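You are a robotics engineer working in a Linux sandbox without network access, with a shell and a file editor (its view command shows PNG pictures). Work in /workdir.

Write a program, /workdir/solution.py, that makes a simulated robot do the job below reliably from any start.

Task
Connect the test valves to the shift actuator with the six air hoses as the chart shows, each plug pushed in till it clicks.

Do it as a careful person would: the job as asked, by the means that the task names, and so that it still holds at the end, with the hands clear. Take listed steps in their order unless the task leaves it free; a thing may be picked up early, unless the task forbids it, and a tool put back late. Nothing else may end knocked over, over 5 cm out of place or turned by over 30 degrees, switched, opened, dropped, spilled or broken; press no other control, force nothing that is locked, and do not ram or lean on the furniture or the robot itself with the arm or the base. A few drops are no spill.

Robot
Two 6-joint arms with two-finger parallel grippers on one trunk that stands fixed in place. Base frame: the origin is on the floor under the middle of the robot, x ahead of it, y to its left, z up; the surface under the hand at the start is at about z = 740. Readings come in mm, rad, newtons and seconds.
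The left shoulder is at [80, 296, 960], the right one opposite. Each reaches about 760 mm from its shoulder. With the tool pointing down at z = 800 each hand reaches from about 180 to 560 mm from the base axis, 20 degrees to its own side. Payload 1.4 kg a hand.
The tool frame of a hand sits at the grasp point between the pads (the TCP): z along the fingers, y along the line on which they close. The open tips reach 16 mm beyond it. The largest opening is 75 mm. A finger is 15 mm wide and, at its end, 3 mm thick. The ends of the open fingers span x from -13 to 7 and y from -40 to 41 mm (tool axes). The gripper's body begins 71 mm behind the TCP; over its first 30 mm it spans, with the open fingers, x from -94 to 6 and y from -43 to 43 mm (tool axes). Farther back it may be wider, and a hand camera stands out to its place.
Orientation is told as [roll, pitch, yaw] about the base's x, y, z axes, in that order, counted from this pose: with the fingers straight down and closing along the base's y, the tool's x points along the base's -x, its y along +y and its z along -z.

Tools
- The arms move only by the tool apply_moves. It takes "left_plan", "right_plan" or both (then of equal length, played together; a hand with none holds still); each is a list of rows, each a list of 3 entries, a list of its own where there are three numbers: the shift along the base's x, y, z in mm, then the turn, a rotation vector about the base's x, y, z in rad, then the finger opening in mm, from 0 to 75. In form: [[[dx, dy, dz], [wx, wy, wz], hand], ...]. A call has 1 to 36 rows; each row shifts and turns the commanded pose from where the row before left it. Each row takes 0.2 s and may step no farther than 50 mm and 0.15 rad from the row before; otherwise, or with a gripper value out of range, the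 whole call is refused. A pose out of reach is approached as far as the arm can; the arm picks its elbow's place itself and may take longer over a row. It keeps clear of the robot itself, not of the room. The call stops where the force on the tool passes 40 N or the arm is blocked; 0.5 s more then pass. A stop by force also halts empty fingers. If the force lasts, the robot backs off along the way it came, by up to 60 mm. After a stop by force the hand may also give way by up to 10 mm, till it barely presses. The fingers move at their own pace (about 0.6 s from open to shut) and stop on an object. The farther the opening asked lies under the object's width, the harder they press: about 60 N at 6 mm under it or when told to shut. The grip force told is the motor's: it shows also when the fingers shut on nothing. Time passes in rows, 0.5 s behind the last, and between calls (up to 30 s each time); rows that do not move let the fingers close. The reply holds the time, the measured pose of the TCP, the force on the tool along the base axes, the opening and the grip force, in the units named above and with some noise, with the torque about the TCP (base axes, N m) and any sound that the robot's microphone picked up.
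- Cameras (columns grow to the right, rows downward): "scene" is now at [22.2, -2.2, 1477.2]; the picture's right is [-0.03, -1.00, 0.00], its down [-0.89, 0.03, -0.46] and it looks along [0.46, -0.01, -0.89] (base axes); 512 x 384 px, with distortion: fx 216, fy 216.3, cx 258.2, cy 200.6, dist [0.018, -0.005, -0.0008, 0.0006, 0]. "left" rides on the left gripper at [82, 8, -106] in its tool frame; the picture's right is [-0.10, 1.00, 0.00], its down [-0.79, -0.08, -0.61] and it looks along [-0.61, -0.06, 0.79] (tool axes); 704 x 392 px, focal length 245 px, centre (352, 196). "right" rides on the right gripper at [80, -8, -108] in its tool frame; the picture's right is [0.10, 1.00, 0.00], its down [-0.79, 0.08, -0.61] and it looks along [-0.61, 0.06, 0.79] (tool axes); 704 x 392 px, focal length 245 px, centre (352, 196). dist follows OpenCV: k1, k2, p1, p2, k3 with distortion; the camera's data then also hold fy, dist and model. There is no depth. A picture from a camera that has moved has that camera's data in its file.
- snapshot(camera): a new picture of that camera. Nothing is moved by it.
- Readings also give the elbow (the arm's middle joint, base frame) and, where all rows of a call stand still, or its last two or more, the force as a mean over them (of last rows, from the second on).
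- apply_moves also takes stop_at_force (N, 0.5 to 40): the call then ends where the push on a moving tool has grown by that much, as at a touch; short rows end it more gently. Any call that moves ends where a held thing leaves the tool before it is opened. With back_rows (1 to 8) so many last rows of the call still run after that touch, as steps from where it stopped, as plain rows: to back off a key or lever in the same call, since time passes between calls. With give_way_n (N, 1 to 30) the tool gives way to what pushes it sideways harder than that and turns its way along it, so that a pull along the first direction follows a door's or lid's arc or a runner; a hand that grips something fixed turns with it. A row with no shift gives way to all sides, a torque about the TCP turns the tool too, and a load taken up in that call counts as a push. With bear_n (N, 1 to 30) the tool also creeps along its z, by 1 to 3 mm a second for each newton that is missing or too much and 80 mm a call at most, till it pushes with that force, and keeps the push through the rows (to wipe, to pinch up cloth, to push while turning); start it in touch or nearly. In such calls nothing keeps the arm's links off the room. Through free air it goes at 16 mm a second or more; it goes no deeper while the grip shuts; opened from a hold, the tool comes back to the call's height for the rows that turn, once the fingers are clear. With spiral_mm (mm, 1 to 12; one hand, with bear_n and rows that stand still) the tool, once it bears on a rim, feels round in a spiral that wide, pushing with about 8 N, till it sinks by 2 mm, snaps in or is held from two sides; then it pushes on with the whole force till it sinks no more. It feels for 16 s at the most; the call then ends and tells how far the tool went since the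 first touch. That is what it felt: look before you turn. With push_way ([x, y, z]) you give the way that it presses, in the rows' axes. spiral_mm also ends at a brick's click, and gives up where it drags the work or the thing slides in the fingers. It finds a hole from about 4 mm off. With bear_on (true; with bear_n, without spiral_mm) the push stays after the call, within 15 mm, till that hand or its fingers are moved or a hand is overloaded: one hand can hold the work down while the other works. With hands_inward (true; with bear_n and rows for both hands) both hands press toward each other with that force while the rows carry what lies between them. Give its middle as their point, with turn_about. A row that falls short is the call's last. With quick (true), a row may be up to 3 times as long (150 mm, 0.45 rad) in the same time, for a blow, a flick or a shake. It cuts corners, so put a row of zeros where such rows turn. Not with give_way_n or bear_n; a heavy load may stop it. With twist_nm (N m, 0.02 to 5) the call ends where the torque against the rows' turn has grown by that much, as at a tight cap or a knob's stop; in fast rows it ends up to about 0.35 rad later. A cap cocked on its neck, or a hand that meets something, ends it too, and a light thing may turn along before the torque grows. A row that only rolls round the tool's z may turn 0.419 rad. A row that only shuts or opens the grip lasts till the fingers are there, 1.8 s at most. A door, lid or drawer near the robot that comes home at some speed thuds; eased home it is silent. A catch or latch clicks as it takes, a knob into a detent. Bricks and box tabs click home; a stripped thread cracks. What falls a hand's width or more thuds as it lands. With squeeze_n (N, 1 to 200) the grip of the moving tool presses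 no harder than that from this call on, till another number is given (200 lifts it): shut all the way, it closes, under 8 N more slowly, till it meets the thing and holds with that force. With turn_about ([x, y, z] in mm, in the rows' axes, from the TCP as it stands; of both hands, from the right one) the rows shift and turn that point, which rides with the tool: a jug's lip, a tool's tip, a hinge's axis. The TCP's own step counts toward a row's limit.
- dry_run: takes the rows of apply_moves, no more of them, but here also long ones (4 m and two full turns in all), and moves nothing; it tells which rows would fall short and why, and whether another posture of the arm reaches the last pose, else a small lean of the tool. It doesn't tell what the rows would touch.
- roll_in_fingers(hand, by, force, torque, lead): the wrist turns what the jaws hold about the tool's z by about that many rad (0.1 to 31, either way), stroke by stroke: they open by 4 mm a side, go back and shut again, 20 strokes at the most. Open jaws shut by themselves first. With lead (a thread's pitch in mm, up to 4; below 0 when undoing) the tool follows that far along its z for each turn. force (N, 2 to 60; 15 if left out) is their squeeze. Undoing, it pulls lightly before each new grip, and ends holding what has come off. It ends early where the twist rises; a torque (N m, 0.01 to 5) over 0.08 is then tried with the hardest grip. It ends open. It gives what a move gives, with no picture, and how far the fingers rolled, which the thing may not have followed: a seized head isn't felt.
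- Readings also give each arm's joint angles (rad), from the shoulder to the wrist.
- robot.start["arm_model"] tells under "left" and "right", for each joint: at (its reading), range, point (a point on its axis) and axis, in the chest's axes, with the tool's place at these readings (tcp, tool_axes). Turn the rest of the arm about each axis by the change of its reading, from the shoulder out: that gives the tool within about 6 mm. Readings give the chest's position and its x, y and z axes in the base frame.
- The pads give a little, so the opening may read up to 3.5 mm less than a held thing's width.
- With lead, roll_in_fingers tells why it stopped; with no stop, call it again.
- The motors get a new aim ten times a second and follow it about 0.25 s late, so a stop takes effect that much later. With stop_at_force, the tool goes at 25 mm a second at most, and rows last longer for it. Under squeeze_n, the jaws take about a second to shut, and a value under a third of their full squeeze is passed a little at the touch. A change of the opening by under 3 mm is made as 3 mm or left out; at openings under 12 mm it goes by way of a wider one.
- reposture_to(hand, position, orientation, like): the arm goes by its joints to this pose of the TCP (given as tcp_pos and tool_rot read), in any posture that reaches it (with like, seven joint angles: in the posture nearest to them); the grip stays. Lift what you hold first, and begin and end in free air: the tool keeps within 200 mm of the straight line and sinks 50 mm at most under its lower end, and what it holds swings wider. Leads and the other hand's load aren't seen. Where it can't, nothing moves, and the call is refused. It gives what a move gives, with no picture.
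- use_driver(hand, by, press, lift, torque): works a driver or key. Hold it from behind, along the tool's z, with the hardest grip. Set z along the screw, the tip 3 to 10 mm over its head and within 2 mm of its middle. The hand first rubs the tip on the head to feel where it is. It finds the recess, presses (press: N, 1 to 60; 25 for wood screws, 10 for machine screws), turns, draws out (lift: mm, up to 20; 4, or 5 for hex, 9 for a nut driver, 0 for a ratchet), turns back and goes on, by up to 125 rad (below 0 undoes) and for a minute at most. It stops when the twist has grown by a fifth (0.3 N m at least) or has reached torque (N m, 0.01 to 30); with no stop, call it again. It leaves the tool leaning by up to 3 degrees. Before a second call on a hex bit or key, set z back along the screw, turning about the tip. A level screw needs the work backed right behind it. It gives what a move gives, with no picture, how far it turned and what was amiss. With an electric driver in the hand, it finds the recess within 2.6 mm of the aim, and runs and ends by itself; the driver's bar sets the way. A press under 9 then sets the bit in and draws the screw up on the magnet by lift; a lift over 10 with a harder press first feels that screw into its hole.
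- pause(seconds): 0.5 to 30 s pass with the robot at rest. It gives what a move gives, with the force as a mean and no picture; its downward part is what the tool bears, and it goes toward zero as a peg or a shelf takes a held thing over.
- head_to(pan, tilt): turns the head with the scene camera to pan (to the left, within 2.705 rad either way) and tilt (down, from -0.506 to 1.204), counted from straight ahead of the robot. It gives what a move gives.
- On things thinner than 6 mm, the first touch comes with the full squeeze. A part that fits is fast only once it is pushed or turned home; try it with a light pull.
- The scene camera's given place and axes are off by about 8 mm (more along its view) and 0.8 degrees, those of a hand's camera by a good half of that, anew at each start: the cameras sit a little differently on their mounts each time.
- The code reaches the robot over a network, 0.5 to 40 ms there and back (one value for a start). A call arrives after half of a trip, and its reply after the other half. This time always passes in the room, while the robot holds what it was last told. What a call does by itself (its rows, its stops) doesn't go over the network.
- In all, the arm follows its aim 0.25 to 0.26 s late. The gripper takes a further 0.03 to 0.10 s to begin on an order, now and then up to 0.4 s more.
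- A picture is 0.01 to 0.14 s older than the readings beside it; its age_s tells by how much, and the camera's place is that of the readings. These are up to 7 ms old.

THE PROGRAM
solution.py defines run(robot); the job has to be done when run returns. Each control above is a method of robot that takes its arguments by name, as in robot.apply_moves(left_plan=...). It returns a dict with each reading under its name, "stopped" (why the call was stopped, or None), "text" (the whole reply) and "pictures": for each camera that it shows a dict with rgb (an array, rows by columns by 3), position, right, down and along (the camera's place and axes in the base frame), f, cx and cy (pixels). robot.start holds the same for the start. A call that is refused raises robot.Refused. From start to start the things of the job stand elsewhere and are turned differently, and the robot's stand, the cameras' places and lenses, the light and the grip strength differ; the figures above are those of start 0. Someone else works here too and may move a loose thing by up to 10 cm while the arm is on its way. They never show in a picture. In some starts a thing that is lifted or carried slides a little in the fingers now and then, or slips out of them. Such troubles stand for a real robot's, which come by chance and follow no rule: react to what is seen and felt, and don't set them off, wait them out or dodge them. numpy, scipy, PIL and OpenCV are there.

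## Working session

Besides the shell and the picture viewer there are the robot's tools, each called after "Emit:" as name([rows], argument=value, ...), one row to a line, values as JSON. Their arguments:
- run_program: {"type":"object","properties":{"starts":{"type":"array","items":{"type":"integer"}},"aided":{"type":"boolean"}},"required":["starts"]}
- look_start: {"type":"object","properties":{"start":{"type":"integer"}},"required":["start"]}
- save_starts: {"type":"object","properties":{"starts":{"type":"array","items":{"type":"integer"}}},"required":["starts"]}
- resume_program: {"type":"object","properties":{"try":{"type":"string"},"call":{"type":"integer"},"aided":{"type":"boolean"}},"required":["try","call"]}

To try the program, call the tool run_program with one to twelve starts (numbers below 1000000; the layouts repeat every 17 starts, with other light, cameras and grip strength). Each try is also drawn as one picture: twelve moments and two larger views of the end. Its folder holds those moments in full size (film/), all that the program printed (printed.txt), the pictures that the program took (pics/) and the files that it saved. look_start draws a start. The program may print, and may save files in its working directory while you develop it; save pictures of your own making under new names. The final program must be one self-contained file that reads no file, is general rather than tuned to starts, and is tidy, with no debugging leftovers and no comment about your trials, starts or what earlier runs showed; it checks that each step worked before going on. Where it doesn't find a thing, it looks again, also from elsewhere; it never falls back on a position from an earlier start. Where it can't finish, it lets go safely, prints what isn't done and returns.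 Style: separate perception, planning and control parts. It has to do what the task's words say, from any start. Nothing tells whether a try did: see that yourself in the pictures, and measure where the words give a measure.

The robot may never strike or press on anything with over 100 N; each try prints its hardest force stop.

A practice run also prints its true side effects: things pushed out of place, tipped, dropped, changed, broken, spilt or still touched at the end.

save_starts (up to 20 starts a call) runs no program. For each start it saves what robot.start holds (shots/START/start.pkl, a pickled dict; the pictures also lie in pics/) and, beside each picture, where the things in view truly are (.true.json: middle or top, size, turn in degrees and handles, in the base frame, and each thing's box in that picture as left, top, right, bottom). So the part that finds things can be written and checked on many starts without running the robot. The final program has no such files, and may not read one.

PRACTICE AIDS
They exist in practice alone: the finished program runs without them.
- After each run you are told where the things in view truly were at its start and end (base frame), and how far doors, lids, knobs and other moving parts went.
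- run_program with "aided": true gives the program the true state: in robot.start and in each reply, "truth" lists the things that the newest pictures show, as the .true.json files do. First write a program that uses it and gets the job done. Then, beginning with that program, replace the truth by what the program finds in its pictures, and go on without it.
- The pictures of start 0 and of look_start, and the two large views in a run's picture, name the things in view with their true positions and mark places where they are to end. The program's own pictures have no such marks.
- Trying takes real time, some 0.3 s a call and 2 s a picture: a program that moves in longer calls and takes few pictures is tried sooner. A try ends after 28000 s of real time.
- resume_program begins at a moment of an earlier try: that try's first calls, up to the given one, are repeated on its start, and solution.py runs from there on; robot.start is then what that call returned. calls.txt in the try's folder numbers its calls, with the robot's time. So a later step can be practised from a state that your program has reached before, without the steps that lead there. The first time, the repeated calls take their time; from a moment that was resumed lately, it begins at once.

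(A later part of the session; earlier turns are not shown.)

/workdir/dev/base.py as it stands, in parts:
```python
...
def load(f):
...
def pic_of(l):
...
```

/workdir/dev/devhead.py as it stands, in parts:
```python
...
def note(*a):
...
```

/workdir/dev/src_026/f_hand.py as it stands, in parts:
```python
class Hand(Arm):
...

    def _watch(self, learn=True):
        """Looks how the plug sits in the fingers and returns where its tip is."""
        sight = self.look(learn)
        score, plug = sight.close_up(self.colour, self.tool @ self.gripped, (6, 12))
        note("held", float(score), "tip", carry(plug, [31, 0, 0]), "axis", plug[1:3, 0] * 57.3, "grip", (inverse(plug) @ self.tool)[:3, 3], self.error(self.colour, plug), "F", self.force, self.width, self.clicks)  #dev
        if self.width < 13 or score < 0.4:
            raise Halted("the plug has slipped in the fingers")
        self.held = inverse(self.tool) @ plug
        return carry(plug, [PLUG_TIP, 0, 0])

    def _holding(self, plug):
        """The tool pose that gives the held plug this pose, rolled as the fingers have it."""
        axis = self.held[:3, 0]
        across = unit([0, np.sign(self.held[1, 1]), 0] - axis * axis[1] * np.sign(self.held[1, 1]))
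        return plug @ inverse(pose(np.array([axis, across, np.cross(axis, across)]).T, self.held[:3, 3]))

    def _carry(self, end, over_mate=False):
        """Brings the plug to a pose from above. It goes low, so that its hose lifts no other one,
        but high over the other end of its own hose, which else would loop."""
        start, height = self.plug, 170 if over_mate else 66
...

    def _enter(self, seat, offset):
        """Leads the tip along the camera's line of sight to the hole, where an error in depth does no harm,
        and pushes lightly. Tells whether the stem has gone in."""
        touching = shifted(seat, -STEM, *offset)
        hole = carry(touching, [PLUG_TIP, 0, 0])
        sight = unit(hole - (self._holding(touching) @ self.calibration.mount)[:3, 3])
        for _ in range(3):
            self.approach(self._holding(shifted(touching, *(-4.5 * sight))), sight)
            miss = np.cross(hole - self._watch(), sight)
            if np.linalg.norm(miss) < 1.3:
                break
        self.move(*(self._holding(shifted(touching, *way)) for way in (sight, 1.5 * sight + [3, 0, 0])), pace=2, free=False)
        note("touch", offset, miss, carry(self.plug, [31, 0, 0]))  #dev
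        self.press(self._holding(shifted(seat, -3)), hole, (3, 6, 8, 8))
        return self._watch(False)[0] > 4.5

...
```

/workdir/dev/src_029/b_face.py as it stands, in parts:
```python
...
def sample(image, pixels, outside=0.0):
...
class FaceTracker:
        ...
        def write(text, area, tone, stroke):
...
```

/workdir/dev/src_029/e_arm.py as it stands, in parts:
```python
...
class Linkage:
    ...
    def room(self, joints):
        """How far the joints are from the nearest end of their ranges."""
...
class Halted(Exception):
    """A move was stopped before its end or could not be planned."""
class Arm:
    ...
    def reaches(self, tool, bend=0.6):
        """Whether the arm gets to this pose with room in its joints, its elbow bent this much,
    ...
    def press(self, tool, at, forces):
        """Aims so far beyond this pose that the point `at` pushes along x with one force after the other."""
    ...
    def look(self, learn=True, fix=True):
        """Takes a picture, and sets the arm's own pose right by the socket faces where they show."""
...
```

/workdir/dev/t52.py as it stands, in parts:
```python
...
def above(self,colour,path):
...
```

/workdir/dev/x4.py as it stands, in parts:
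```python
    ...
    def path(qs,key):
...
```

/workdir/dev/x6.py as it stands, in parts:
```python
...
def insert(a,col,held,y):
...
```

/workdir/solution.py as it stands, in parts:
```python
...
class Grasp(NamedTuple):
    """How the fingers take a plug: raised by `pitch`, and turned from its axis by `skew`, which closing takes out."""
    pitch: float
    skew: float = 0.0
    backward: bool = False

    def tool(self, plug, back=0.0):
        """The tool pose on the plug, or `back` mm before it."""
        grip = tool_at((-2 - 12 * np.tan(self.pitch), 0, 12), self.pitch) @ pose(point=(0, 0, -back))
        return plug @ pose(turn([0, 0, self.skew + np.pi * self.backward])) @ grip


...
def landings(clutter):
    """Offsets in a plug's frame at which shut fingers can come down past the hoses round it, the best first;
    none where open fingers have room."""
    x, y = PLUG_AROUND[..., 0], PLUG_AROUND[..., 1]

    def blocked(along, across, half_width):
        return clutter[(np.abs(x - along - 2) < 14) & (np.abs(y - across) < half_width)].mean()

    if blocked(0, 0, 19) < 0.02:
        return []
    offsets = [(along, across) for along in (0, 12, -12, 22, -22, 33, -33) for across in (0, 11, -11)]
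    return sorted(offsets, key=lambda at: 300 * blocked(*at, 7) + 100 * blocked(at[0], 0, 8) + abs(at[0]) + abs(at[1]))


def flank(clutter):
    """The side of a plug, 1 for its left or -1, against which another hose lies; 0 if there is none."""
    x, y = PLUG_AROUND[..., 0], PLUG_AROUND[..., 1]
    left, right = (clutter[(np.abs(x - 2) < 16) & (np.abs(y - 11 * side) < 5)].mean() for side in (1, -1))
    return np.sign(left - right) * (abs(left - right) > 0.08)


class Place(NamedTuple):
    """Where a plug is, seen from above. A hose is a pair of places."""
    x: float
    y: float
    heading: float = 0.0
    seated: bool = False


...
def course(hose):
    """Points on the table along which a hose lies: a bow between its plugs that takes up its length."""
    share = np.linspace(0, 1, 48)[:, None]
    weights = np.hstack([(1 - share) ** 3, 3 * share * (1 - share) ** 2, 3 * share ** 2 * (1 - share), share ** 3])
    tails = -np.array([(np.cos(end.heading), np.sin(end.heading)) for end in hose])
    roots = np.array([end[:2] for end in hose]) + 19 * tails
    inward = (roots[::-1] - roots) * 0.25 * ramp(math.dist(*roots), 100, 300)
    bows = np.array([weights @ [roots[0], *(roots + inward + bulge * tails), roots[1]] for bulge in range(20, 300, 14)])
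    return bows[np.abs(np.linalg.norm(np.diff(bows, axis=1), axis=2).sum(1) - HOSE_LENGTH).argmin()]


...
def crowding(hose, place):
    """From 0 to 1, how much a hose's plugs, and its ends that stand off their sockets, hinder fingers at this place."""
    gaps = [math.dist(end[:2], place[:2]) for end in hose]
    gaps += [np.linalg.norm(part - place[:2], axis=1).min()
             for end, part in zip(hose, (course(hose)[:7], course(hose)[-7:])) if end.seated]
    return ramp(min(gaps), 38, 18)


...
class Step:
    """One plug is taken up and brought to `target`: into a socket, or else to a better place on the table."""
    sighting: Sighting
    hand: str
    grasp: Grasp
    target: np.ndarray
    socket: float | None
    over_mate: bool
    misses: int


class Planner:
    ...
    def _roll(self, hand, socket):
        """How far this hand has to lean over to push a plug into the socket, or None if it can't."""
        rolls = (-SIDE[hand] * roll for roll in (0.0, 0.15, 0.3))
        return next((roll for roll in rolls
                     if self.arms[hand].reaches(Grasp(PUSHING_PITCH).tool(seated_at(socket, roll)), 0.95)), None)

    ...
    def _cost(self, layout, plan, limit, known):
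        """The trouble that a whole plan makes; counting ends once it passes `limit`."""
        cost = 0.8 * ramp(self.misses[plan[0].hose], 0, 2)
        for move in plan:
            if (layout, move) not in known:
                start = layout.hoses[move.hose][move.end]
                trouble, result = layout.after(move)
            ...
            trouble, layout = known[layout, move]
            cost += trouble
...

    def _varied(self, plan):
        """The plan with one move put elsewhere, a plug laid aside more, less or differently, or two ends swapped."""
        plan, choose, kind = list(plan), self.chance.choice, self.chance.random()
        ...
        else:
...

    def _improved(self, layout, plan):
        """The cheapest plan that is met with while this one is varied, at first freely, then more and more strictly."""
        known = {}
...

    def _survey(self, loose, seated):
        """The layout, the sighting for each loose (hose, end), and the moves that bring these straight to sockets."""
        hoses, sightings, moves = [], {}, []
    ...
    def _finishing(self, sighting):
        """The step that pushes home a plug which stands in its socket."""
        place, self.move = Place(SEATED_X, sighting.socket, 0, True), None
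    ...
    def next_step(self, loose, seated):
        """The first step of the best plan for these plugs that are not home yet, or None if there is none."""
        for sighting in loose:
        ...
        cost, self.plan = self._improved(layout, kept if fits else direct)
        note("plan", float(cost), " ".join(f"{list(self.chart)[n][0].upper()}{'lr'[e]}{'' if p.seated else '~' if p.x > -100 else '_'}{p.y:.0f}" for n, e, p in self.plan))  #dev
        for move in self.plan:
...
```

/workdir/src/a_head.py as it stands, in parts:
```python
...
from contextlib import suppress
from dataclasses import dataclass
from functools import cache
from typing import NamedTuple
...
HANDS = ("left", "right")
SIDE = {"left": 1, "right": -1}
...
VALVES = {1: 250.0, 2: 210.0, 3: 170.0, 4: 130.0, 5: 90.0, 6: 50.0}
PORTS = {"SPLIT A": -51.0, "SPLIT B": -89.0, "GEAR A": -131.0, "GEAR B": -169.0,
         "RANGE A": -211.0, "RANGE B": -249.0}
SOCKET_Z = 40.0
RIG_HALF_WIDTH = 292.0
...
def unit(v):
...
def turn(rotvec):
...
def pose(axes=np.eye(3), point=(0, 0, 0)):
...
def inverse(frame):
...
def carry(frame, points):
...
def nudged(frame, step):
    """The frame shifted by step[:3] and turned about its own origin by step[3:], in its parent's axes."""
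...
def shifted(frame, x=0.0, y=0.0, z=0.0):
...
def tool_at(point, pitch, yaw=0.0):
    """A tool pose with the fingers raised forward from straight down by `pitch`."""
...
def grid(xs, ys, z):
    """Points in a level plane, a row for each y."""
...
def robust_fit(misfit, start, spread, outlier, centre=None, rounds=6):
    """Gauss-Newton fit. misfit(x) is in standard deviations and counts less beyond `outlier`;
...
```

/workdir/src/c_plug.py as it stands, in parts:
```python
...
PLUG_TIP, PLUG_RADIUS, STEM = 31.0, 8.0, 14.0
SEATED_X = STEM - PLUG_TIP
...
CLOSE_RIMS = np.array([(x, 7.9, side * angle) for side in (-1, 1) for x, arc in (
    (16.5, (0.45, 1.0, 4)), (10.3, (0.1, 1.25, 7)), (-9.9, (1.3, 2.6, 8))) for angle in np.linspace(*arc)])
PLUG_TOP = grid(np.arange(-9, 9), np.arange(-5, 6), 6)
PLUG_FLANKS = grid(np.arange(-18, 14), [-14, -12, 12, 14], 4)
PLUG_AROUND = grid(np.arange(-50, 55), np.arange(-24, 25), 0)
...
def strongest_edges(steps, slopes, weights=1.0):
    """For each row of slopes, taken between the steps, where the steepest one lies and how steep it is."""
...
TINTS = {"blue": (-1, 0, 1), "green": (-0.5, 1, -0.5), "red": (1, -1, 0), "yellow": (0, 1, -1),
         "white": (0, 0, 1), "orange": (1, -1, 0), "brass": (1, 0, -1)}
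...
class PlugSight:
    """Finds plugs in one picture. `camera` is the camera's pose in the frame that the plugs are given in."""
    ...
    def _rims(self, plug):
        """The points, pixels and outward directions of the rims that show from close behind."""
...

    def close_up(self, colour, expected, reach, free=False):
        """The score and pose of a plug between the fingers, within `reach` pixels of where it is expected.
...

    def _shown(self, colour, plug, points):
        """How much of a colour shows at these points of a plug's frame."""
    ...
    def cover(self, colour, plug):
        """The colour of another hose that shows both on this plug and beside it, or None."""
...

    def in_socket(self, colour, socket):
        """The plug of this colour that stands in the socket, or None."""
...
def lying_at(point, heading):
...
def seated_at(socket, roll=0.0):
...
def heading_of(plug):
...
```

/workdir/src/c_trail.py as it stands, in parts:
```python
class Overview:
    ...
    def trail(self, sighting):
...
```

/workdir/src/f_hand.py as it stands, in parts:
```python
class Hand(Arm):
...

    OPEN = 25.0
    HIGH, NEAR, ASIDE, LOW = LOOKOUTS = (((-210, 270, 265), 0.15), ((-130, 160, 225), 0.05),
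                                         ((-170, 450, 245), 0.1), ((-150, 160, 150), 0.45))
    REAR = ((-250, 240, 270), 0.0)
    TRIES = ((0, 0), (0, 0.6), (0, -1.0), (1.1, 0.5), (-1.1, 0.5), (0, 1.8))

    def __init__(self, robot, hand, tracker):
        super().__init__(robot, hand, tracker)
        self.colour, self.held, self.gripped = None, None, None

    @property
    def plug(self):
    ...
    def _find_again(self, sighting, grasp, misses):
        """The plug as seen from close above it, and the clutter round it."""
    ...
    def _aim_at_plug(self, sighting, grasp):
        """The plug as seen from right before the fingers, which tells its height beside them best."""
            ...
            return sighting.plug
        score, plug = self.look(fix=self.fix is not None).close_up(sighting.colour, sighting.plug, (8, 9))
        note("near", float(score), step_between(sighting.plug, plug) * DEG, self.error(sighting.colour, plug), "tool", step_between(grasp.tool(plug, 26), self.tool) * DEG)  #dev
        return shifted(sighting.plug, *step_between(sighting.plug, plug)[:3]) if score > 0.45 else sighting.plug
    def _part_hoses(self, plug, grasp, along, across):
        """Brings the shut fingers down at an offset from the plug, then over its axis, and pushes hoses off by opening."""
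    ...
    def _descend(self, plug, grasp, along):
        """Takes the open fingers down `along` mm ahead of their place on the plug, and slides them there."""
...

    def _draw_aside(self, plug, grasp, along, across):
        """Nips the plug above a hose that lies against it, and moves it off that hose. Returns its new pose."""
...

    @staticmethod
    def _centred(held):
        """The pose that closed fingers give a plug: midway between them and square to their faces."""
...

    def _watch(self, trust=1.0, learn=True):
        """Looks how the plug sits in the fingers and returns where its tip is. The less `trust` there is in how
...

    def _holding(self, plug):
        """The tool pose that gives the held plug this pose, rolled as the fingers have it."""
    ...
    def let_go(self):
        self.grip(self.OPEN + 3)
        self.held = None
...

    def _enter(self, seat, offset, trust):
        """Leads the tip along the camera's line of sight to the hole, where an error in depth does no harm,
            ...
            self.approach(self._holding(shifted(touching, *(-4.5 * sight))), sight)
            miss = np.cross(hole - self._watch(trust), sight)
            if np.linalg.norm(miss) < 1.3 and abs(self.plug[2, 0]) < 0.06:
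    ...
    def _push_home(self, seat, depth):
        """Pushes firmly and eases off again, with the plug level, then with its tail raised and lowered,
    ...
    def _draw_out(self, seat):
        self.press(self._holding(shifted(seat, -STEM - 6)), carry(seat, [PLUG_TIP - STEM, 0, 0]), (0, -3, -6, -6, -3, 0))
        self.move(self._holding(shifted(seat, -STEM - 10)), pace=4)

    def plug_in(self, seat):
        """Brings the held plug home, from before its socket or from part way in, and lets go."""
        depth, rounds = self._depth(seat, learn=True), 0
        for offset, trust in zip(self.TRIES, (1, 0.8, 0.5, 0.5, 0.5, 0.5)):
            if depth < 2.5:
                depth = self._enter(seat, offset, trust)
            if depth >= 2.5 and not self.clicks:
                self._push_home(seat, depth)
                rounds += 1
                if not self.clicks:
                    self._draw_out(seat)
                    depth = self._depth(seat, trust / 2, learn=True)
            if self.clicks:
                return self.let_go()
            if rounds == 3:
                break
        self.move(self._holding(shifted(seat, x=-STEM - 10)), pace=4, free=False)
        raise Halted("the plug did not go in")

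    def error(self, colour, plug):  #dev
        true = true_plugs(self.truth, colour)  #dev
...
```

```bash
cd /workdir && cat dev/t60.py; cat dev/sum.py; cat dev/steps.py; cat dev/build.py; cat dev/mkheld3.py
```

```text
__name__='x'; exec(open('/workdir/dev/t59.py').read())
SP=[2,4,.8,.001,.1,.02]
for col,ts in (('yellow',((0,1,-1),(-.5,1.25,-.75),(-1,2,-1),(-1,1.6,-.6))),('red',((1,-1,0),(1,-1.5,.5))),('white',((0,0,1),)),('blue',((-1,0,1),(0,-1,1))),('green',((-.5,1,-.5),(-1,1.5,-.5)))):
  for t in ts:
    TINTS[col]=t
    for pen in (0,0.4):
      R=[errs(k,close(g,s['col'],k['tool']@s['prior'],(6,16),SP,1,(15,0,10),pen=pen)[1]) for n,i,s,k,g in D if s['col']==col]
      R=np.array(R); print(col,t,pen,'med',np.median(R,0),'p80',np.percentile(abs(R),80,0),'n>1.5',(abs(R[:,2])>1.5).sum(),'of',len(R),'tilt>4',(abs(R[:,3])>4).sum())
# one line per run: the steps with their outcome
import sys,glob,re
for f in sorted(sum((glob.glob(f'/workdir/runs/{p}*/notes.txt') for p in sys.argv[1:]),[])):
    out=[]
    for blk in open(f).read().split(' STEP ')[1:]:
        L=blk.split('\n'); m=re.match(r'(\w)\w+ (\w)\w+ \[(.*?)\] (\S+) \[(.*?)\]',L[0]); t=sum(' touch ' in l for l in L); p=sum(' pushed ' in l for l in L)
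        tr=[l[15:] for l in L if 'TROUBLE' in l]; sw=[l.split()[2] for l in L if ' down ' in l]
        short=lambda x:next((v for k,v in {'no longer':'gone',"fingers' way":'way','alone':'width','did not go':'noin','reach':'reach','slipped':'slid','left the tool':'lost','blocked':'blocked','force':'force'}.items() if k in x),x[:25])
        out.append(m[1]+m[2].upper()+('~' if m[4]=='None' else '')+'%d'%float(m[5].split()[1])+('' if not sw or sw[0]=='0' else 's')+(f'({t},{p})' if t>1 or p>1 else '')+''.join('!'+short(x) for x in tr))
    print(f.split('/')[-2],' '.join(out))
# top-down views (both hand cameras, rear and high) at each planning cycle: steps.py RUN [first] [count] [out]
exec(open('/workdir/dev/base.py').read())
run=sys.argv[1]; a0=int(sys.argv[2]) if len(sys.argv)>2 else 0; n=int(sys.argv[3]) if len(sys.argv)>3 else 18
S=1.9; X,Y=np.meshgrid(np.arange(40,-370,-S),np.arange(490,-490,-S),indexing='ij'); G=np.stack([X,Y,X*0+6],-1)
px=lambda P:(int((490-P[1,3])/S),int((40-P[0,3])/S)); ims=[]
for i,(snaps,l) in enumerate(cycles(run)):
    if not a0<=i<a0+n: continue
    im=np.zeros(G.shape,np.uint8)
    for k in snaps[:4]:
        p=pic_of(k); q=p.pixels(G,k[6]); m=p.holds(q)&(Y*SIDE[k[1]]>=0); im[m]=sample(p.rgb[...,::-1].copy(),q)[m]
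    if l: cv2.circle(im,px(l[3]),15,(255,0,255),1); cv2.drawMarker(im,px(l[5]),(255,0,255),0,9)
    cv2.putText(im,f'{i} '+(f'{l[1][0]} {l[2]} {l[4]}' if l else 'end'),(4,208),0,.5,(0,255,255),1); ims.append(im)
tile(ims,3,sys.argv[4] if len(sys.argv)>4 else 'v/m.png',False)
import sys,glob,re
# build.py final | dev [extra files]
mode=sys.argv[1]; parts=[open(f).read() for f in sorted(glob.glob('/workdir/src/*.py'))]
if mode=='dev': parts.insert(1,open('/workdir/dev/devhead.py').read()); parts+=[open(f).read() for f in sys.argv[2:]]
s=''.join(parts)
if mode=='final': s=''.join(l for l in s.splitlines(True) if not l.rstrip().endswith('#dev'))
open('/workdir/solution.py','w').write(s); compile(s,'solution.py','exec'); print(len(s.splitlines()),'lines')
# in-hand sequences with pick-time prior and truth
exec(open('/workdir/dev/base.py').read()); import re
arr=lambda l:[np.array(x.split(),float) for x in re.findall(r'\[([-\d. e+]+)\]',l)]
seqs=[]
for d in sorted(sum((glob.glob(f'runs/{p}*') for p in sys.argv[1:]),[])):
    run=os.path.basename(d); st,log=read_log(run); steps=iter([l for l in log if l[0]=='step']); cur=None
    for line in open(f'runs/{run}/notes.txt'):
        p=line.split()
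        if len(p)<2: continue
        if p[1]=='STEP': s=next(steps); cur=None
        if p[1]=='look': last=log[int(p[2])-1]
        if p[1]=='down' and s[4] is not None and s[3][2,3]<20:
            tool=Grasp(.55).tool(np.eye(4))@nudged(np.eye(4),arr(line)[0]/DEG); cur=dict(run=run,t=p[0],col=s[2],hand=s[1],sock=s[4],prior=Hand._centred(inverse(tool)),looks=[]); seqs.append(cur)
        if p[1]=='held' and cur and len(cur['looks'])<6:
            tool=last[6]@inverse(last[7]); T=true_plugs(last[2].get('truth'),cur['col']); true=min(T,key=lambda t:apart(t,tool)) if T else None
            pic=list(last[2]['pictures'].values())[0]
            if T and apart(true,tool)<40: cur['looks'].append(dict(l=(0,0,dict(pictures={0:pic})),cam=last[6],tool=tool,true=true,t=p[0]))
seqs=[s for s in seqs if s['looks']]
pickle.dump(seqs,open('dev/held3.pkl','wb')); print(len(seqs),sum(len(s['looks']) for s in seqs))
```

```bash
cd /workdir && cp -r src dev/src_031 && python - <<'EOF'
import re
p='src/c_plug.py'; s=open(p).read()
a=s.index('    def close_up(self'); b=s.index('    def _shown(self')
new='''    def close_up(self, colour, expected, reach, spread, tilts=(0.0,)):
        """The score, pose and tilt of a plug between the fingers, within `reach` pixels of where it is expected.
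        The view from behind tells its tilt and its place along its axis only roughly: `spread` bounds the step."""
        brass, paint = (np.maximum(self.rgb @ np.float32(TINTS[name]), 0) for name in ("brass", colour))
        shifts = grid(*(np.arange(-r, r + 1) for r in reach), 0).reshape(-1, 3)[:, :2]

        def tint(spots):
            return np.where(CLOSE_RIMS[:, :1] > 15, sample(brass, spots), sample(paint, spots))

        def moved(step):
            return expected @ nudged(PIVOT, step[:6]) @ inverse(PIVOT)

        def best_shift(tilt):
            _, pixels, out = self._rims(moved(np.r_[0, 0, 0, 0, tilt, 0]))
            inside, outside = (tint((pixels + k * out)[:, None] + shifts) for k in (-1.5, 1.5))
            scores = np.clip((inside - outside) / (inside + outside + 20) / 0.4, -1, 1).mean(0)
            merits = scores + 0.5 * np.clip((inside - outside) / 150, -1, 1).mean(0)
            return merits.max(), scores[merits.argmax()], shifts[merits.argmax()], tilt

        def misfit(step):
            """The last entry of the step is by how many pixels the colour bleeds past the rims."""
            return (((self.picture.pixels(points, inverse(moved(step)) @ self.camera) - edges) * out).sum(1) + step[6]) / noise

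        _, score, shift, tilt = max(map(best_shift, tilts), key=lambda found: found[0])
        shift = shift / self.picture.focal * carry(inverse(self.camera), expected[:3, 3])[2]
        step = np.r_[expected[:3, :3].T @ self.camera[:3, :2] @ shift, 0, tilt, 0, 0]
        centre = np.r_[0, 0, 0, 0, tilt * (len(tilts) == 1), 0, 0]
        for search in (2.5, 2.0, 1.5):
            points, pixels, out = self._rims(moved(step))
            steps = np.arange(-search - 1, search + 1.1, 0.5)
            tints = tint(pixels[:, None] + steps[:, None] * out[:, None])
            offsets, slopes = strongest_edges(steps, tints[:, :-2] - tints[:, 2:])
            edges, noise = pixels + offsets[:, None] * out, 0.25 + 3 / (slopes + 0.1)
            step, _ = robust_fit(misfit, step, [*spread, 0.001, 0.1 if len(tilts) > 1 else 0.005, 0.02, 1.0], 1.5, centre, 4)
        return score, moved(step), step[4]

'''
s=s[:a]+new+s[b:]
s=s.replace('''PLUG_TOP = grid(''','''# A plug that tips in the fingers turns about this point.
PIVOT = pose(point=(15, 0, 10))
PLUG_TOP = grid(''')
open(p,'w').write(s)
EOF
cat > dev/t63.py <<'EOF'
exec(open('/workdir/dev/base.py').read())
S=pickle.load(open('dev/held3.pkl','rb'))
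np.set_printoptions(precision=2)
def errs(k,plug):
    t=carry(k['true'],[31,0,0]); e=carry(plug,[31,0,0])-t; u=unit(t-k['cam'][:3,3]); up=unit([0,0,1]-u*u[2])
    return e@u,e@np.cross(up,u),e@up,(plug[2,0]-k['true'][2,0])*57.3
def rep(name,R):
    R=np.array(R); print(name,len(R),'med',np.median(R,0),'p80',np.percentile(abs(R),80,0),'p95',np.percentile(abs(R),95,0),'p99',np.percentile(abs(R),99,0))
R={}
for s in S:
    tl=[]
    for k in s['looks'][:4]:
        if abs((inverse(k['tool']@s['prior'])@k['true'])[1,0])>.1: continue
        g=PlugSight.__new__(PlugSight); g.picture=pic_of(k['l']); g.camera=k['cam']; g.rgb=g.picture.rgb.astype(np.float32); E=k['tool']@s['prior']
        sc,p,t=g.close_up(s['col'],E,(6,16),(2,4,.8),np.arange(-.16,.41,.08)); tl.append(t); R.setdefault('free',[]).append(errs(k,p))
        for thr in (0,.05,.1):
            m=np.median(tl[-5:]); m*=abs(m)>thr
            sc,p,_=g.close_up(s['col'],E,(6,16),(2,4,.8),[m]); R.setdefault(f'thr{thr}',[]).append(errs(k,p))
for n,r in R.items(): rep(n,r)
EOF
python dev/t63.py
```

```text
free 708 med [ 0.09  0.05  0.01 -0.46] p80 [1.52 0.5  0.85 1.87] p95 [3.26 0.8  1.54 3.3 ] p99 [ 7.52  1.41  2.91 10.9 ]
thr0 708 med [ 0.14  0.03  0.01 -0.46] p80 [1.55 0.51 0.87 1.76] p95 [3.27 0.82 1.54 3.33] p99 [7.   1.25 3.32 9.07]
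thr0.05 708 med [ 0.1   0.06 -0.04 -0.48] p80 [1.66 0.5  0.7  1.42] p95 [3.35 0.8  1.51 3.09] p99 [7.   1.27 3.32 9.07]
thr0.1 708 med [ 0.09  0.06 -0.06 -0.5 ] p80 [1.67 0.5  0.67 1.35] p95 [3.35 0.82 1.49 2.6 ] p99 [7.04 1.28 2.7  9.07]
```

```bash
cd /workdir && cat > src/d_plan.py <<'EOF'


# ======================================================================================
# Planning
# ======================================================================================

HOSE_LENGTH = 410.0
PUSHING_PITCH = 0.55


def ramp(value, low, high):
    return min(max((value - low) / (high - low), 0.0), 1.0)


class Grasp(NamedTuple):
    """How the fingers take a plug: raised by `pitch`, and turned from its axis by `skew`, which closing takes out."""
    pitch: float
    skew: float = 0.0
    backward: bool = False

    @property
    def opening(self):
        return 25 + 16 * abs(self.skew)

    def tool(self, plug, back=0.0):
        """The tool pose on the plug, or `back` mm before it."""
        grip = tool_at((-2 - 12 * np.tan(self.pitch), 0, 12), self.pitch) @ pose(point=(0, 0, -back))
        return plug @ pose(turn([0, 0, self.skew + np.pi * self.backward])) @ grip


PUSHING_GRASPS = [Grasp(PUSHING_PITCH, skew) for skew in (0, 0.25, -0.25)]
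HOSE_GRASPS = [Grasp(0.0), Grasp(0.0, backward=True)]
CARRYING_GRASPS = [Grasp(PUSHING_PITCH), Grasp(0.3), *HOSE_GRASPS]
CARRYING_GRASPS += [Grasp(pitch, skew) for skew in (0.25, -0.25, 0.5, -0.5) for pitch in (0.3, 0.0)]
# Points on the front and rear edges of the fingers and between them; y is in halves of their outer width.
FINGER_HULL = np.array([(x, y, 16 - up) for up in range(0, 90, 6) for x in (-13 - 0.69 * up, 7)
                        for y in np.linspace(-1, 1, 5)])


def landings(clutter):
    """Offsets in a plug's frame at which shut fingers can come down past the hoses round it, the best first;
    none where open fingers have room."""
    x, y = PLUG_AROUND[..., 0], PLUG_AROUND[..., 1]

    def blocked(along, across, half_width):
        return clutter[(np.abs(x - along - 2) < 14) & (np.abs(y - across) < half_width)].mean()

    if blocked(0, 0, 19) < 0.02:
        return []
    offsets = [(along, across) for along in (0, 12, -12, 22, -22, 33, -33) for across in (0, 11, -11)]
    return sorted(offsets, key=lambda at: 300 * blocked(*at, 7) + 100 * blocked(at[0], 0, 8) + abs(at[0]) + abs(at[1]))


def flank(clutter):
    """The side of a plug, 1 for its left or -1, against which another hose lies; 0 if there is none."""
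    x, y = PLUG_AROUND[..., 0], PLUG_AROUND[..., 1]
    left, right = (clutter[(np.abs(x - 2) < 16) & (np.abs(y - 11 * side) < 5)].mean() for side in (1, -1))
    return np.sign(left - right) * (abs(left - right) > 0.08)


class Place(NamedTuple):
    """Where a plug is, seen from above. A hose is a pair of places."""
    x: float
    y: float
    heading: float = 0.0
    seated: bool = False

    @property
    def frame(self):
        return lying_at(self, self.heading)

    def gap(self, other):
        return math.dist(self[:2], other[:2])


class Move(NamedTuple):
    hose: int
    end: int
    place: Place


# Places for laying a plug aside: close before the faces, inside the bows of fitted hoses, or behind these bows.
REAR_PLACES = [Place(-175, y) for y in range(-360, 361, 60)]
SPARE_PLACES = [Place(-58, y) for y in range(-410, 411, 20)] + REAR_PLACES


@cache
def obstacles(grasp, place):
    """The sockets whose plugs would be in the way of fingers at this place, or None if the rig itself is."""
    x, y, z = carry(grasp.tool(place.frame), FINGER_HULL * [1, grasp.opening / 2 + 5, 1]).T
    if ((x > 0) & (np.abs(y) < 275) & (z < 72) | (x > -7) & (np.abs(y) < RIG_HALF_WIDTH) & (z < 11)).any():
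        return None
    near = y[(x > SEATED_X - 15) & (np.abs(z - SOCKET_Z) < 10)]
    return {socket for socket in (*VALVES.values(), *PORTS.values()) if (np.abs(near - socket) < 9).any()}


@cache
def course(hose):
    """Points on the table along which a hose lies: a bow between its plugs that takes up its length."""
    share = np.linspace(0, 1, 46)[:, None]
    weights = np.hstack([(1 - share) ** 3, 3 * share * (1 - share) ** 2, 3 * share ** 2 * (1 - share), share ** 3])
    tails = -np.array([(np.cos(end.heading), np.sin(end.heading)) for end in hose])
    roots = np.array([end[:2] for end in hose]) + 19 * tails
    inward = (roots[::-1] - roots) * 0.25 * ramp(math.dist(*roots), 100, 300)
    bows = weights @ np.array([[roots[0], *(roots + inward + bulge * tails), roots[1]] for bulge in range(20, 300, 14)])
    return bows[np.abs(np.linalg.norm(np.diff(bows, axis=1), axis=2).sum(1) - HOSE_LENGTH).argmin()]


@cache
def covering(hose, place):
    """From 0 to 1, how likely the hose and a plug at this place lie on one another."""
    return ramp(np.linalg.norm(course(hose) - place[:2], axis=1).min(), 40, 15)


@cache
def crowding(hose, place):
    """From 0 to 1, how much a hose's plugs, and its ends that stand off their sockets, hinder fingers at this place."""
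    gaps = [end.gap(place) for end in hose]
    gaps += [np.linalg.norm(part - place[:2], axis=1).min()
             for end, part in zip(hose, (course(hose)[:7], course(hose)[-7:])) if end.seated]
    return ramp(min(gaps), 38, 18)


@cache
def crossings(*pair):
    """For each crossing of two hoses, the share of the way along the one and along the other."""
    one, other = (course(hose)[::3] @ [1, 1j] for hose in pair)

    def straddled(path, points):
        return np.diff((np.diff(path).conj()[:, None] * (points - path[:-1, None])).imag > 0)

    return ((np.argwhere(straddled(one, other) & straddled(other, one).T) + 0.5) / (len(one) - 1)).tolist()


@cache
def encloses(hose, place):
    """Whether a place lies inside the bow of a fitted hose."""
    return cv2.pointPolygonTest(np.float32(course(hose)), (min(place.x, -45.0), place.y), False) > 0


def loose_ends(hose):
    return 2 - hose[0].seated - hose[1].seated


def passes_mate(start, place, mate):
    return (start.y - mate.y) * (place.y - mate.y) < 0


class Layout(NamedTuple):
    """All hoses; for each covered plug (hose, end, the hose on it, how likely that is);
    and for each crossing (the lower hose, the upper one, the share of the way along the lower one)."""
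    hoses: tuple
    covers: frozenset
    loads: frozenset

    @property
    def seats(self):
        return {end.y for hose in self.hoses for end in hose if end.seated}

    def ends(self, move):
        """Where the plug of a move is, where it comes to lie as its springy hose turns it, and where its mate is."""
        start, mate, place = self.hoses[move.hose][move.end], self.hoses[move.hose][1 - move.end], move.place
        heading = math.copysign(0.3 * round(3 * ramp(abs(place.y - mate.y), 70, 330)), place.y - mate.y)
        return start, place if place.seated else Place(place.x, place.y, heading), mate

    def _others(self, move):
        return [(number, hose) for number, hose in enumerate(self.hoses) if number != move.hose]

    def _hindrance(self, move, place, mate):
        """How hard it is to get the fingers round the plug of a move at this place."""
        return max(*(crowding(hose, place) for _, hose in self._others(move)), ramp(place.gap(mate), 45, 25))

    def _drag(self, move, start, place, mate):
        """How much a move drags the hoses that cross its own, or hooks round them."""
        trouble, travel = 0.0, start.gap(place)
        for lower, upper, share in self.loads:
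            if upper == move.hose:
                trouble += 0.1 * loose_ends(self.hoses[lower]) * ramp(travel, 50, 250)
            elif lower == move.hose:
                load, weight = self.hoses[upper], 1 - abs(share - move.end)
                if loose_ends(load):
                    trouble += (1 + 1.5 * loose_ends(load)) * ramp(weight * (travel + 40), 20, 110)
                else:
                    hooked = encloses(load, start) != encloses(load, place)
                    trouble += 0.2 * weight + hooked * (0.3 + 2 * ramp(place.gap(mate), 260, 340))
        return trouble

    def _trouble(self, move):
        start, place, mate = self.ends(move)
        span = place.gap(mate)
        trouble = 3 * self._hindrance(move, start, mate) + self._drag(move, start, place, mate)
        trouble += 3 * sum(cover[3] for cover in self.covers if cover[:2] == move[:2])
        if not place.seated:
            trouble += 1 + 3 * self._hindrance(move, place, mate) + sum(covering(hose, place) for _, hose in self._others(move))
            trouble += 10 * ramp(span, 330, 380) + 10 * ramp(start.gap(place), 45, 25)
            trouble += ramp(place.x, -60, -170) * (0.3 + 3 * ramp(abs(place.y - mate.y), 220, 100))
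        if passes_mate(start, place, mate):
            trouble += 0.4 if mate.seated else 3
        if not mate.seated:
            trouble += ramp(span, 120, 400) + ramp(span, 60, 30)
        return trouble

    def after(self, move):
        """The trouble that a move makes, and the layout that follows. The hose stays under those that lay on it,
        comes to lie on the others, and turns or draws its other plug along."""
        number, (_, place, mate) = move.hose, self.ends(move)
        side = math.copysign(1, mate.y - place.y)
        if not mate.seated and place.gap(mate) > 220:
            mate = Place(-100, place.y + 355 * side, 1.3 * side) if place.gap(mate) > 370 else Place(*mate[:2], 0.8 * side)
        hose = (mate, place) if move.end else (place, mate)
        covers = {cover for cover in self.covers if cover[2] != number and cover[:2] != move[:2]}
        loads = {load for load in self.loads if number not in load[:2]}
        for other, ends in self._others(move):
            spots = list(crossings(hose, ends))
            for share in [load[2] for load in self.loads if load[:2] == (number, other)][:len(spots)]:
                spots.sort(key=lambda spot: -abs(spot[0] - share))
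                loads.add((number, other, spots.pop()[0]))
            loads.update((other, number, share) for _, share in spots)
            covers.update((other, end, number, covering(hose, plug))
                          for end, plug in enumerate(ends) if not plug.seated and covering(hose, plug))
        hoses = self.hoses[:number] + (hose,) + self.hoses[number + 1:]
        return self._trouble(move), Layout(hoses, frozenset(covers), frozenset(l for l in loads if loose_ends(hoses[l[0]])))


@dataclass
class Step:
    """One plug is taken up and brought to `target`: into a socket, or else to a better place on the table.
    Should it not get there, it is laid down at `refuge`. Where there is a `hold`, the plug is drawn along
    by its hose, and that point of the hose is what goes to `target`."""
    sighting: Sighting
    hand: str
    grasp: Grasp
    target: np.ndarray
    refuge: np.ndarray | None = None
    socket: float | None = None
    over_mate: bool = False
    misses: int = 0
    hold: np.ndarray | None = None


class Reach:
    """Tells which hand can make a move, and how."""

    def __init__(self, arms):
        self.arms, self.failures = arms, Counter()

    @cache
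    def _gets_to(self, hand, grasp, place):
        return all(self.arms[hand].reaches(grasp.tool(place.frame, back)) for back in (0, 55))

    def takes(self, hand, grasp, place, seats):
        blocking = obstacles(grasp, place)
        return blocking is not None and blocking.isdisjoint(seats) and self._gets_to(hand, grasp, place)

    @cache
    def roll(self, hand, socket):
        """How far this hand has to lean over to push a plug into the socket, or None if it can't."""
        rolls = (-SIDE[hand] * roll for roll in (0.0, 0.15, 0.3))
        return next((roll for roll in rolls
                     if self.arms[hand].reaches(Grasp(PUSHING_PITCH).tool(seated_at(socket, roll)), 0.95)), None)

    def _ways(self, hand, start, place, seats):
        """The grasps with which this hand can make a move, the usual ones first, and how awkward each is."""
        if not place.seated:
            for grasp in CARRYING_GRASPS:
                if self.takes(hand, grasp, start, seats) and self.takes(hand, grasp._replace(skew=0.0), place, seats):
                    yield abs(grasp.skew), grasp
        elif (roll := self.roll(hand, place.y)) is not None:
            for grasp in PUSHING_GRASPS:
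                if self.takes(hand, grasp, start, seats):
                    yield 2 * abs(grasp.skew) + 1.5 * abs(roll) + 0.6 * self.failures[hand, place.y], grasp

    def way(self, start, place, seats):
        """How awkward a move is for the better hand, that hand, and its grasp, which is None if neither can do it."""
        ways = []
        for hand in HANDS:
            cost, grasp = next(self._ways(hand, start, place, seats), (20.0, None))
            ways.append((cost + 0.002 * max(0, -SIDE[hand] * start.y, -SIDE[hand] * place.y), hand, grasp))
        return min(ways)

    def pull(self, sighting, place, mate, seats, skipped):
        """The step that draws a plug toward a place by the nearest part of its hose that can be taken, or None."""
        points, way = sighting.trail.points @ [1, 1j], complex(*place[:2]) - complex(*sighting.plug[:2, 3])
        holds = [at for at in range(20, min(len(points) - 6, 260), 8) if sighting.trail.free[at]]
        for at in holds[skipped:] + holds[:skipped]:
            here, along = points[at], points[at - 6] - points[at + 6]
            there = complex(*place[:2]) + (at + 18) * way / abs(way)
            hold, swing = Place(here.real, here.imag, np.angle(along)), np.clip(np.angle(-way / along), -1, 1)
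            for share, turning in product((1, 0.75, 0.5), (swing, 0)):
                end = here + share * (there - here)
                goal = Place(end.real, end.imag, hold.heading + turning)
                if mate.seated and goal.gap(mate) > HOSE_LENGTH - at - 10:
                    continue
                for hand, grasp in product(HANDS[::1 if hold.y > 0 else -1], HOSE_GRASPS):
                    if self.takes(hand, grasp, hold, seats) and self.takes(hand, grasp, goal, seats):
                        return Step(sighting, hand, grasp, goal.frame, hold=hold.frame)
        return None


class Planner:
    """Finds an order in which upper hoses go first and no fitted hose comes to cover a loose plug,
    with few plugs laid aside on the way."""

    ROUNDS = 600

    def __init__(self, chart, arms):
        self.chart, self.reach, self.chance = chart, Reach(arms), random.Random(0)
        self.plan, self.move, self.misses = [], None, Counter()
        self.stuck, self.pulls = {}, {}

    def _effort(self, layout, move):
        start, place, _ = layout.ends(move)
        if start.seated:
            return np.inf
        if (start, move.place) in self.pulls:
            return 1.0
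        return self.stuck.get(start, 0) + self.reach.way(start, place, layout.seats)[0]

    def _cost(self, layout, plan, limit, known):
        """The trouble that a whole plan makes; counting ends once it passes `limit`."""
        cost = 0.4 * (self.misses[plan[0][:2]] > 0)
        for move in plan:
            if (layout, move) not in known:
                trouble, result = layout.after(move)
                known[layout, move] = trouble + self._effort(layout, move), result
            trouble, layout = known[layout, move]
            cost += trouble
            if cost > limit:
                break
        return cost

    def _varied(self, plan):
        """The plan with one move put elsewhere, a plug laid aside more, less or differently, or two ends swapped."""
        plan, choose, kind = list(plan), self.chance.choice, self.chance.random()
        index = choose(range(len(plan)))
        move = plan[index]
        if kind < 0.35:
            plan.insert(choose(range(len(plan))), plan.pop(index))
        elif kind < 0.45:
            own = [other for other in plan if other.hose == move.hose]
            plan = [other for other in plan if other.hose != move.hose]
            if kind < 0.4 and len({other.end for other in own}) == 2:
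                own = [other._replace(end=1 - other.end) for other in own if other.place.seated]
                self.chance.shuffle(own)
            index = choose((index, choose(range(len(plan) + 1))))
            plan[index:index] = own
        elif move.place.seated:
            plan.insert(choose(range(index + 1)), move._replace(place=choose(SPARE_PLACES)))
        else:
            plan[index:index + 1] = [move._replace(place=choose(SPARE_PLACES))] * (kind < 0.8)
        return plan

    def _improved(self, layout, plan, known):
        """The cheapest plan that is met with while this one is varied, at first freely, then more and more strictly."""
        best = cost, plan = self._cost(layout, plan, np.inf, known), plan
        for slack in np.geomspace(0.8, 0.05, self.ROUNDS * len(plan)):
            trial, limit = self._varied(plan), cost + slack * self.chance.expovariate(1)
            if (trial_cost := self._cost(layout, trial, limit, known)) < limit:
                cost, plan = trial_cost, trial
                best = min(best, (cost, plan))
        return best

    def _survey(self, loose, seated):
        """The layout, the sighting for each loose (hose, end), and the moves that bring these straight to sockets."""
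        hoses, sightings, moves, colours = [], {}, [], list(self.chart)
        for number, (colour, sockets) in enumerate(self.chart.items()):
            own = sorted((sighting for sighting in loose if sighting.colour == colour), key=lambda s: -s.plug[1, 3])
            free = [y for y in sockets if y not in seated]
            if len(own) == 1:
                free.sort(key=lambda y: abs(y - own[0].plug[1, 3]))
            places = {y: Place(SEATED_X, y, 0, True) for y in sockets}
            for y, sighting in zip(free, own):
                moves.append(Move(number, sockets.index(y), places[y]))
                sightings[moves[-1][:2]] = sighting
                places[y] = Place(*sighting.plug[:2, 3].round().tolist(), round(heading_of(sighting.plug), 2))
            places.update({y: Place(-250, places[sum(sockets) - y].y + math.copysign(80, y)) for y in free[len(own):]})
            hoses.append(tuple(places.values()))
        covers = {(*end, colours.index(sighting.cover), 1.0) for end, sighting in sightings.items() if sighting.cover}
        loads = {(number, colours.index(upper), abs(end - at / HOSE_LENGTH))
                 for (number, end), sighting in sightings.items() for at, upper in sighting.trail.loads
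                 if at < HOSE_LENGTH / (1.9 if (number, 1 - end) in sightings else 1)}
        return Layout(tuple(hoses), frozenset(covers), frozenset(loads)), sightings, moves

    def _find_stuck(self, layout, sightings):
        """Notes the plugs that are hidden, boxed in or missed again and again, and how they can be drawn out."""
        self.stuck, self.pulls = {}, {}
        for (number, end), sighting in sightings.items():
            start, mate, misses = layout.hoses[number][end], layout.hoses[number][1 - end], self.misses[number, end]
            boxed = not any(self.reach.takes(*way, start, layout.seats) for way in product(HANDS, CARRYING_GRASPS))
            if boxed or not sighting.score or misses % 3 == 2:
                self.stuck[start] = 10.0
                self.pulls.update({(start, place): pull for place in REAR_PLACES if 60 < start.gap(place) < 300
                                   and (pull := self.reach.pull(sighting, place, mate, layout.seats, 2 * misses))})
                note("stuck", sighting.colour, start, "boxed" * boxed, len(self.pulls))  #dev

    def _refuge(self, layout, move, hand):
        """The best place near its socket for a plug that doesn't go in."""
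        fitted = layout.after(move)[1]
        spares = sorted((move._replace(place=place) for place in SPARE_PLACES),
                        key=lambda spare: fitted.after(spare)[0] + abs(spare.place.y - move.place.y) / 60)
        places = (fitted.ends(spare)[1] for spare in spares)
        return next((place.frame for place in places if self.reach.takes(hand, Grasp(PUSHING_PITCH), place, layout.seats)), None)

    def _step(self, layout, move, sighting):
        start, place, mate = layout.ends(move)
        _, hand, grasp = self.reach.way(start, place, layout.seats)
        if (start, move.place) in self.pulls or not (grasp and sighting.score):
            return self.pulls.get((start, move.place))
        step = Step(sighting, hand, grasp, place.frame, over_mate=passes_mate(start, place, mate), misses=self.misses[move[:2]])
        if place.seated:
            step.socket, step.refuge = place.y, self._refuge(layout, move, hand)
            step.target = seated_at(place.y, self.reach.roll(hand, place.y))
        return step

    def _finishing(self, sighting):
        """The step that pushes home a plug which stands in its socket."""
        socket, self.move = sighting.socket, None
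        hand = min(HANDS, key=lambda hand: (self.reach.roll(hand, socket) is None, -SIDE[hand] * socket))
        return Step(sighting, hand, Grasp(PUSHING_PITCH), seated_at(socket, self.reach.roll(hand, socket) or 0), socket=socket)

    def next_step(self, loose, seated):
        """The first step of the best plan for these plugs that are not home yet, or None if there is none."""
        for sighting in loose:
            if sighting.socket is not None:
                return self._finishing(sighting)
        layout, sightings, direct = self._survey(loose, seated)
        if not direct:
            return None
        self._find_stuck(layout, sightings)
        direct.sort(key=lambda move: abs(move.place.y - layout.hoses[move.hose][move.end].y))
        kept = [move if move[:2] in sightings else move._replace(end=1 - move.end) for move in self.plan]
        fits, known = {move.place for move in kept if move.place.seated} == {move.place for move in direct}, {}
        cost, self.plan = min(self._improved(layout, plan, known) for plan in ([kept] if fits else [direct] * 2) + [direct])
        note("plan", float(cost), " ".join(f"{list(self.chart)[n][0].upper()}{'lr'[e]}{'' if p.seated else '~' if p.x > -100 else '_'}{p.y:.0f}" for n, e, p in self.plan), "|", " ".join(f"{list(self.chart)[l][0]}<{list(self.chart)[u][0]}{s:.1f}" for l, u, s in sorted(layout.loads)))  #dev
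        for self.move in self.plan:
            if step := self._step(layout, self.move, sightings[self.move[:2]]):
                return step
        return None

    def record(self, step, taken, done):
        """Notes whether the plug of the last step was taken, and whether it got where it should."""
        if self.move:
            self.misses[self.move[:2]] = 0 if taken else self.misses[self.move[:2]] + 1
        if done:
            self.plan = [move for move in self.plan
                         if move is not self.move and not (move.place.seated and move.place.y == step.socket)]
        elif taken:
            self.reach.failures[step.hand, step.socket] += 1
EOF
sed -i 's/^from functools import cache$/from functools import cache\nfrom itertools import product/' src/a_head.py
python - <<'EOF'
p='/workdir/src/c_plug.py'; s=open(p).read()
s=s.replace('''    def in_socket(self, colour, socket):''','''    def hose_at(self, colour, hold):
        """The frame `hold` shifted sideways onto the hose of this colour that runs along its x, or None."""
        offsets = np.arange(-15, 16)
        shown = ndimage.uniform_filter1d(self._shown(colour, hold, grid(np.arange(-8, 9), offsets, 2 - PLUG_RADIUS)).mean(1), 3)
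        return hold @ pose(point=(0, offsets[shown.argmax()], 0)) if shown.max() > 0.3 else None

    def in_socket(self, colour, socket):''')
open(p,'w').write(s)

p='/workdir/src/f_hand.py'; s=open(p).read()
s=s.replace('''    OPEN = 25.0
    HIGH, NEAR, ASIDE, LOW = LOOKOUTS = (((-210, 270, 265), 0.15), ((-130, 160, 225), 0.05),
                                         ((-170, 450, 245), 0.1), ((-150, 160, 150), 0.45))
    REAR = ((-250, 240, 270), 0.0)
    TRIES = ((0, 0), (0, 0.6), (0, -1.0), (1.1, 0.5), (-1.1, 0.5), (0, 1.8))
''','''    REAR, HIGH, NEAR = ((-250, 240, 270), 0.0), ((-210, 270, 265), 0.15), ((-130, 160, 225), 0.05)
    ASIDE, LOW = ((-170, 450, 245), 0.1), ((-150, 160, 150), 0.45)
    # For each try at a socket: how far beside and above the hole the tip is aimed, and the least tilt that is believed.
    TRIES = (((0, 0), 0.1), ((0, 0.6), 0.08), ((0, -1.0), 0.05), ((1.1, 0.5), 0.05), ((-1.1, 0.5), 0.0), ((0, 1.8), 0.0))
''')
s=s.replace('''        self.colour, self.held, self.gripped = None, None, None
''','''        self.colour, self.held, self.gripped = None, None, None
        self.tilts, self.least_tilt = [], 0.0
''')
s=s.replace('''        score, plug = self.look(fix=self.fix is not None).close_up(sighting.colour, sighting.plug, (8, 9))
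''','''        score, plug, _ = self.look(fix=self.fix is not None).close_up(sighting.colour, sighting.plug, (8, 9), (0.1, 4, 4))
''')
a=s.index('    def _draw_aside'); b=s.index('    @staticmethod')
s=s[:a]+'''    def _poise(self, sighting, grasp, misses):
        """Brings the open fingers right before a plug. Returns its pose, how far ahead of their place on it
        they have to come down, and the side against which another hose lies."""
        sighting, clutter = self._find_again(sighting, grasp, misses)
        along = 0
        if offsets := landings(clutter):
            along, across = offsets[misses % len(offsets)]
            self._part_hoses(sighting.plug, grasp, along, across)
        else:
            self.move(grasp.tool(sighting.plug, 55), grasp.tool(sighting.plug, 26), pace=20)
        return self._aim_at_plug(sighting, grasp), along, 0 if sighting.cover else flank(clutter)

    def _draw_aside(self, plug, grasp, along, across):
        """Nips the plug above a hose that lies against it, and moves it off that hose. Returns its new pose."""
        moved = plug @ pose(point=(0, across, 0))
        self._descend(shifted(plug, z=3), grasp, along)
        self.grip(12)
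        self.move(grasp.tool(shifted(moved, z=3)), pace=6)
        self.grip(grasp.opening)
        self.move(grasp.tool(moved, 45), pace=15)
        return moved

    def pick(self, sighting, grasp, misses):
        """Takes a plug up. After misses the fingers come down at other places in turn."""
        self.opening = grasp.opening
        plug, along, side = self._poise(sighting, grasp, misses)
        if side:
            moved = self._draw_aside(plug, grasp, along, -11 * side)
            plug, along, _ = self._poise(replace(sighting, plug=moved), grasp, misses)
        self._descend(plug, grasp, along)
        self.grip(0)
        note("width", self.width)  #dev
        if not 13 < self.width < 16.5:
            raise Halted("the fingers did not close on the plug alone")
        self.colour, self.tilts, self.least_tilt = sighting.colour, [], self.TRIES[0][1]
        self.held = self.gripped = self._centred(inverse(self.tool) @ plug)
        if along < 0:
            self.move(self._holding(self.plug @ pose(point=(-25, 0, 3))), pace=12, free=False)

    def pull(self, colour, grasp, hold, target):
        """Takes a hose where it lies bare, with the fingertips on the table, and draws it to `target`."""
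        self.opening = grasp.opening
        self.move(grasp.tool(hold, 120), grasp.tool(hold, 55), pace=48)
        hold = self.look().hose_at(colour, hold)
        if hold is None:
            raise Halted("the hose is no longer where it was")
        self.move(grasp.tool(hold, 15), grasp.tool(hold, -5), pace=10, free=False)
        self.grip(0)
        note("hose", self.width, self.tool[2, 3] - 16, self.force)  #dev
        if not 0.5 < self.width < 6:
            raise Halted("the fingers did not close on the hose alone")
        self.move(grasp.tool(hold, 15), grasp.tool(target, 15), grasp.tool(target, 2), pace=15, free=False)
        self.let_go()

'''+s[b:]
a=s.index('    def _watch'); b=s.index('    def _holding')
s=s[:a]+'''    def _watch(self, learn=True):
        """Looks how the plug sits in the fingers and returns where its tip is. A tilt is believed
        if the last pictures agree on it."""
        sight, expected, spread = self.look(learn), self.tool @ self.gripped, (2, 4, 0.8)
        self.tilts.append(sight.close_up(self.colour, expected, (6, 16), spread, np.arange(-0.16, 0.41, 0.08))[2])
        tilt = np.median(self.tilts[-5:])
        score, plug, _ = sight.close_up(self.colour, expected, (6, 16), spread, [tilt * (abs(tilt) > self.least_tilt)])
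        note("held", float(score), "tip", carry(plug, [31, 0, 0]), "axis", plug[1:3, 0] * 57.3, "grip", (inverse(plug) @ self.tool)[:3, 3], self.error(self.colour, plug), "F", self.force, self.width, self.clicks, "free", np.array([self.tilts[-1], tilt]) * 57.3)  #dev
        if self.width < 13 or score < 0.4:
            raise Halted("the plug has slipped in the fingers")
        self.held = inverse(self.tool) @ plug
        return carry(plug, [PLUG_TIP, 0, 0])

    def _depth(self, seat, learn=False):
        """How deep the stem seems to be in the socket."""
        tip = self._watch(learn)
        return tip[0] if math.dist(tip[1:], seat[1:3, 3]) < 4 else min(tip[0], 0)

'''+s[b:]
s=s.replace('self.grip(self.OPEN + 3)','self.grip(28)')
s=s.replace('def _enter(self, seat, offset, trust):','def _enter(self, seat, offset):').replace('hole - self._watch(trust)','hole - self._watch()')
a=s.index('    def plug_in'); b=s.index('    def error(')
s=s[:a]+'''    def plug_in(self, seat):
        """Brings the held plug home, from before its socket or from part way in, and lets go. Every other try ends
        with a firm push even if the stem doesn't seem to be in. A plug that can't be drawn out again is home."""
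        depth = self._depth(seat, learn=True)
        for number, (offset, self.least_tilt) in enumerate(self.TRIES):
            if depth < 2.5:
                depth = self._enter(seat, offset)
            if not self.clicks and (depth >= 2.5 or number % 2):
                self._push_home(seat, depth)
                if not self.clicks:
                    self._draw_out(seat)
                    depth = self._depth(seat, learn=True)
            if self.clicks or depth > 9:
                return self.let_go()
        raise Halted("the plug did not go in")

'''+s[b:]
s=s.replace('''        self.press(self._holding(shifted(seat, -STEM - 6)), carry(seat, [PLUG_TIP - STEM, 0, 0]), (0, -3, -6, -6, -3, 0))
        self.move(self._holding(shifted(seat, -STEM - 10)), pace=4)
''','''        self.press(self._holding(shifted(seat, -STEM - 6)), carry(seat, [PLUG_TIP - STEM, 0, 0]), (0, -3, -6, -6, -3, 0))
        self.move(self._holding(shifted(seat, -STEM - 10)), pace=4)
''')
open(p,'w').write(s)
p='/workdir/src/a_head.py'; s=open(p).read()
s=s.replace('from dataclasses import dataclass','from dataclasses import dataclass, replace')
open(p,'w').write(s)
EOF
```

```text
(no output)
```

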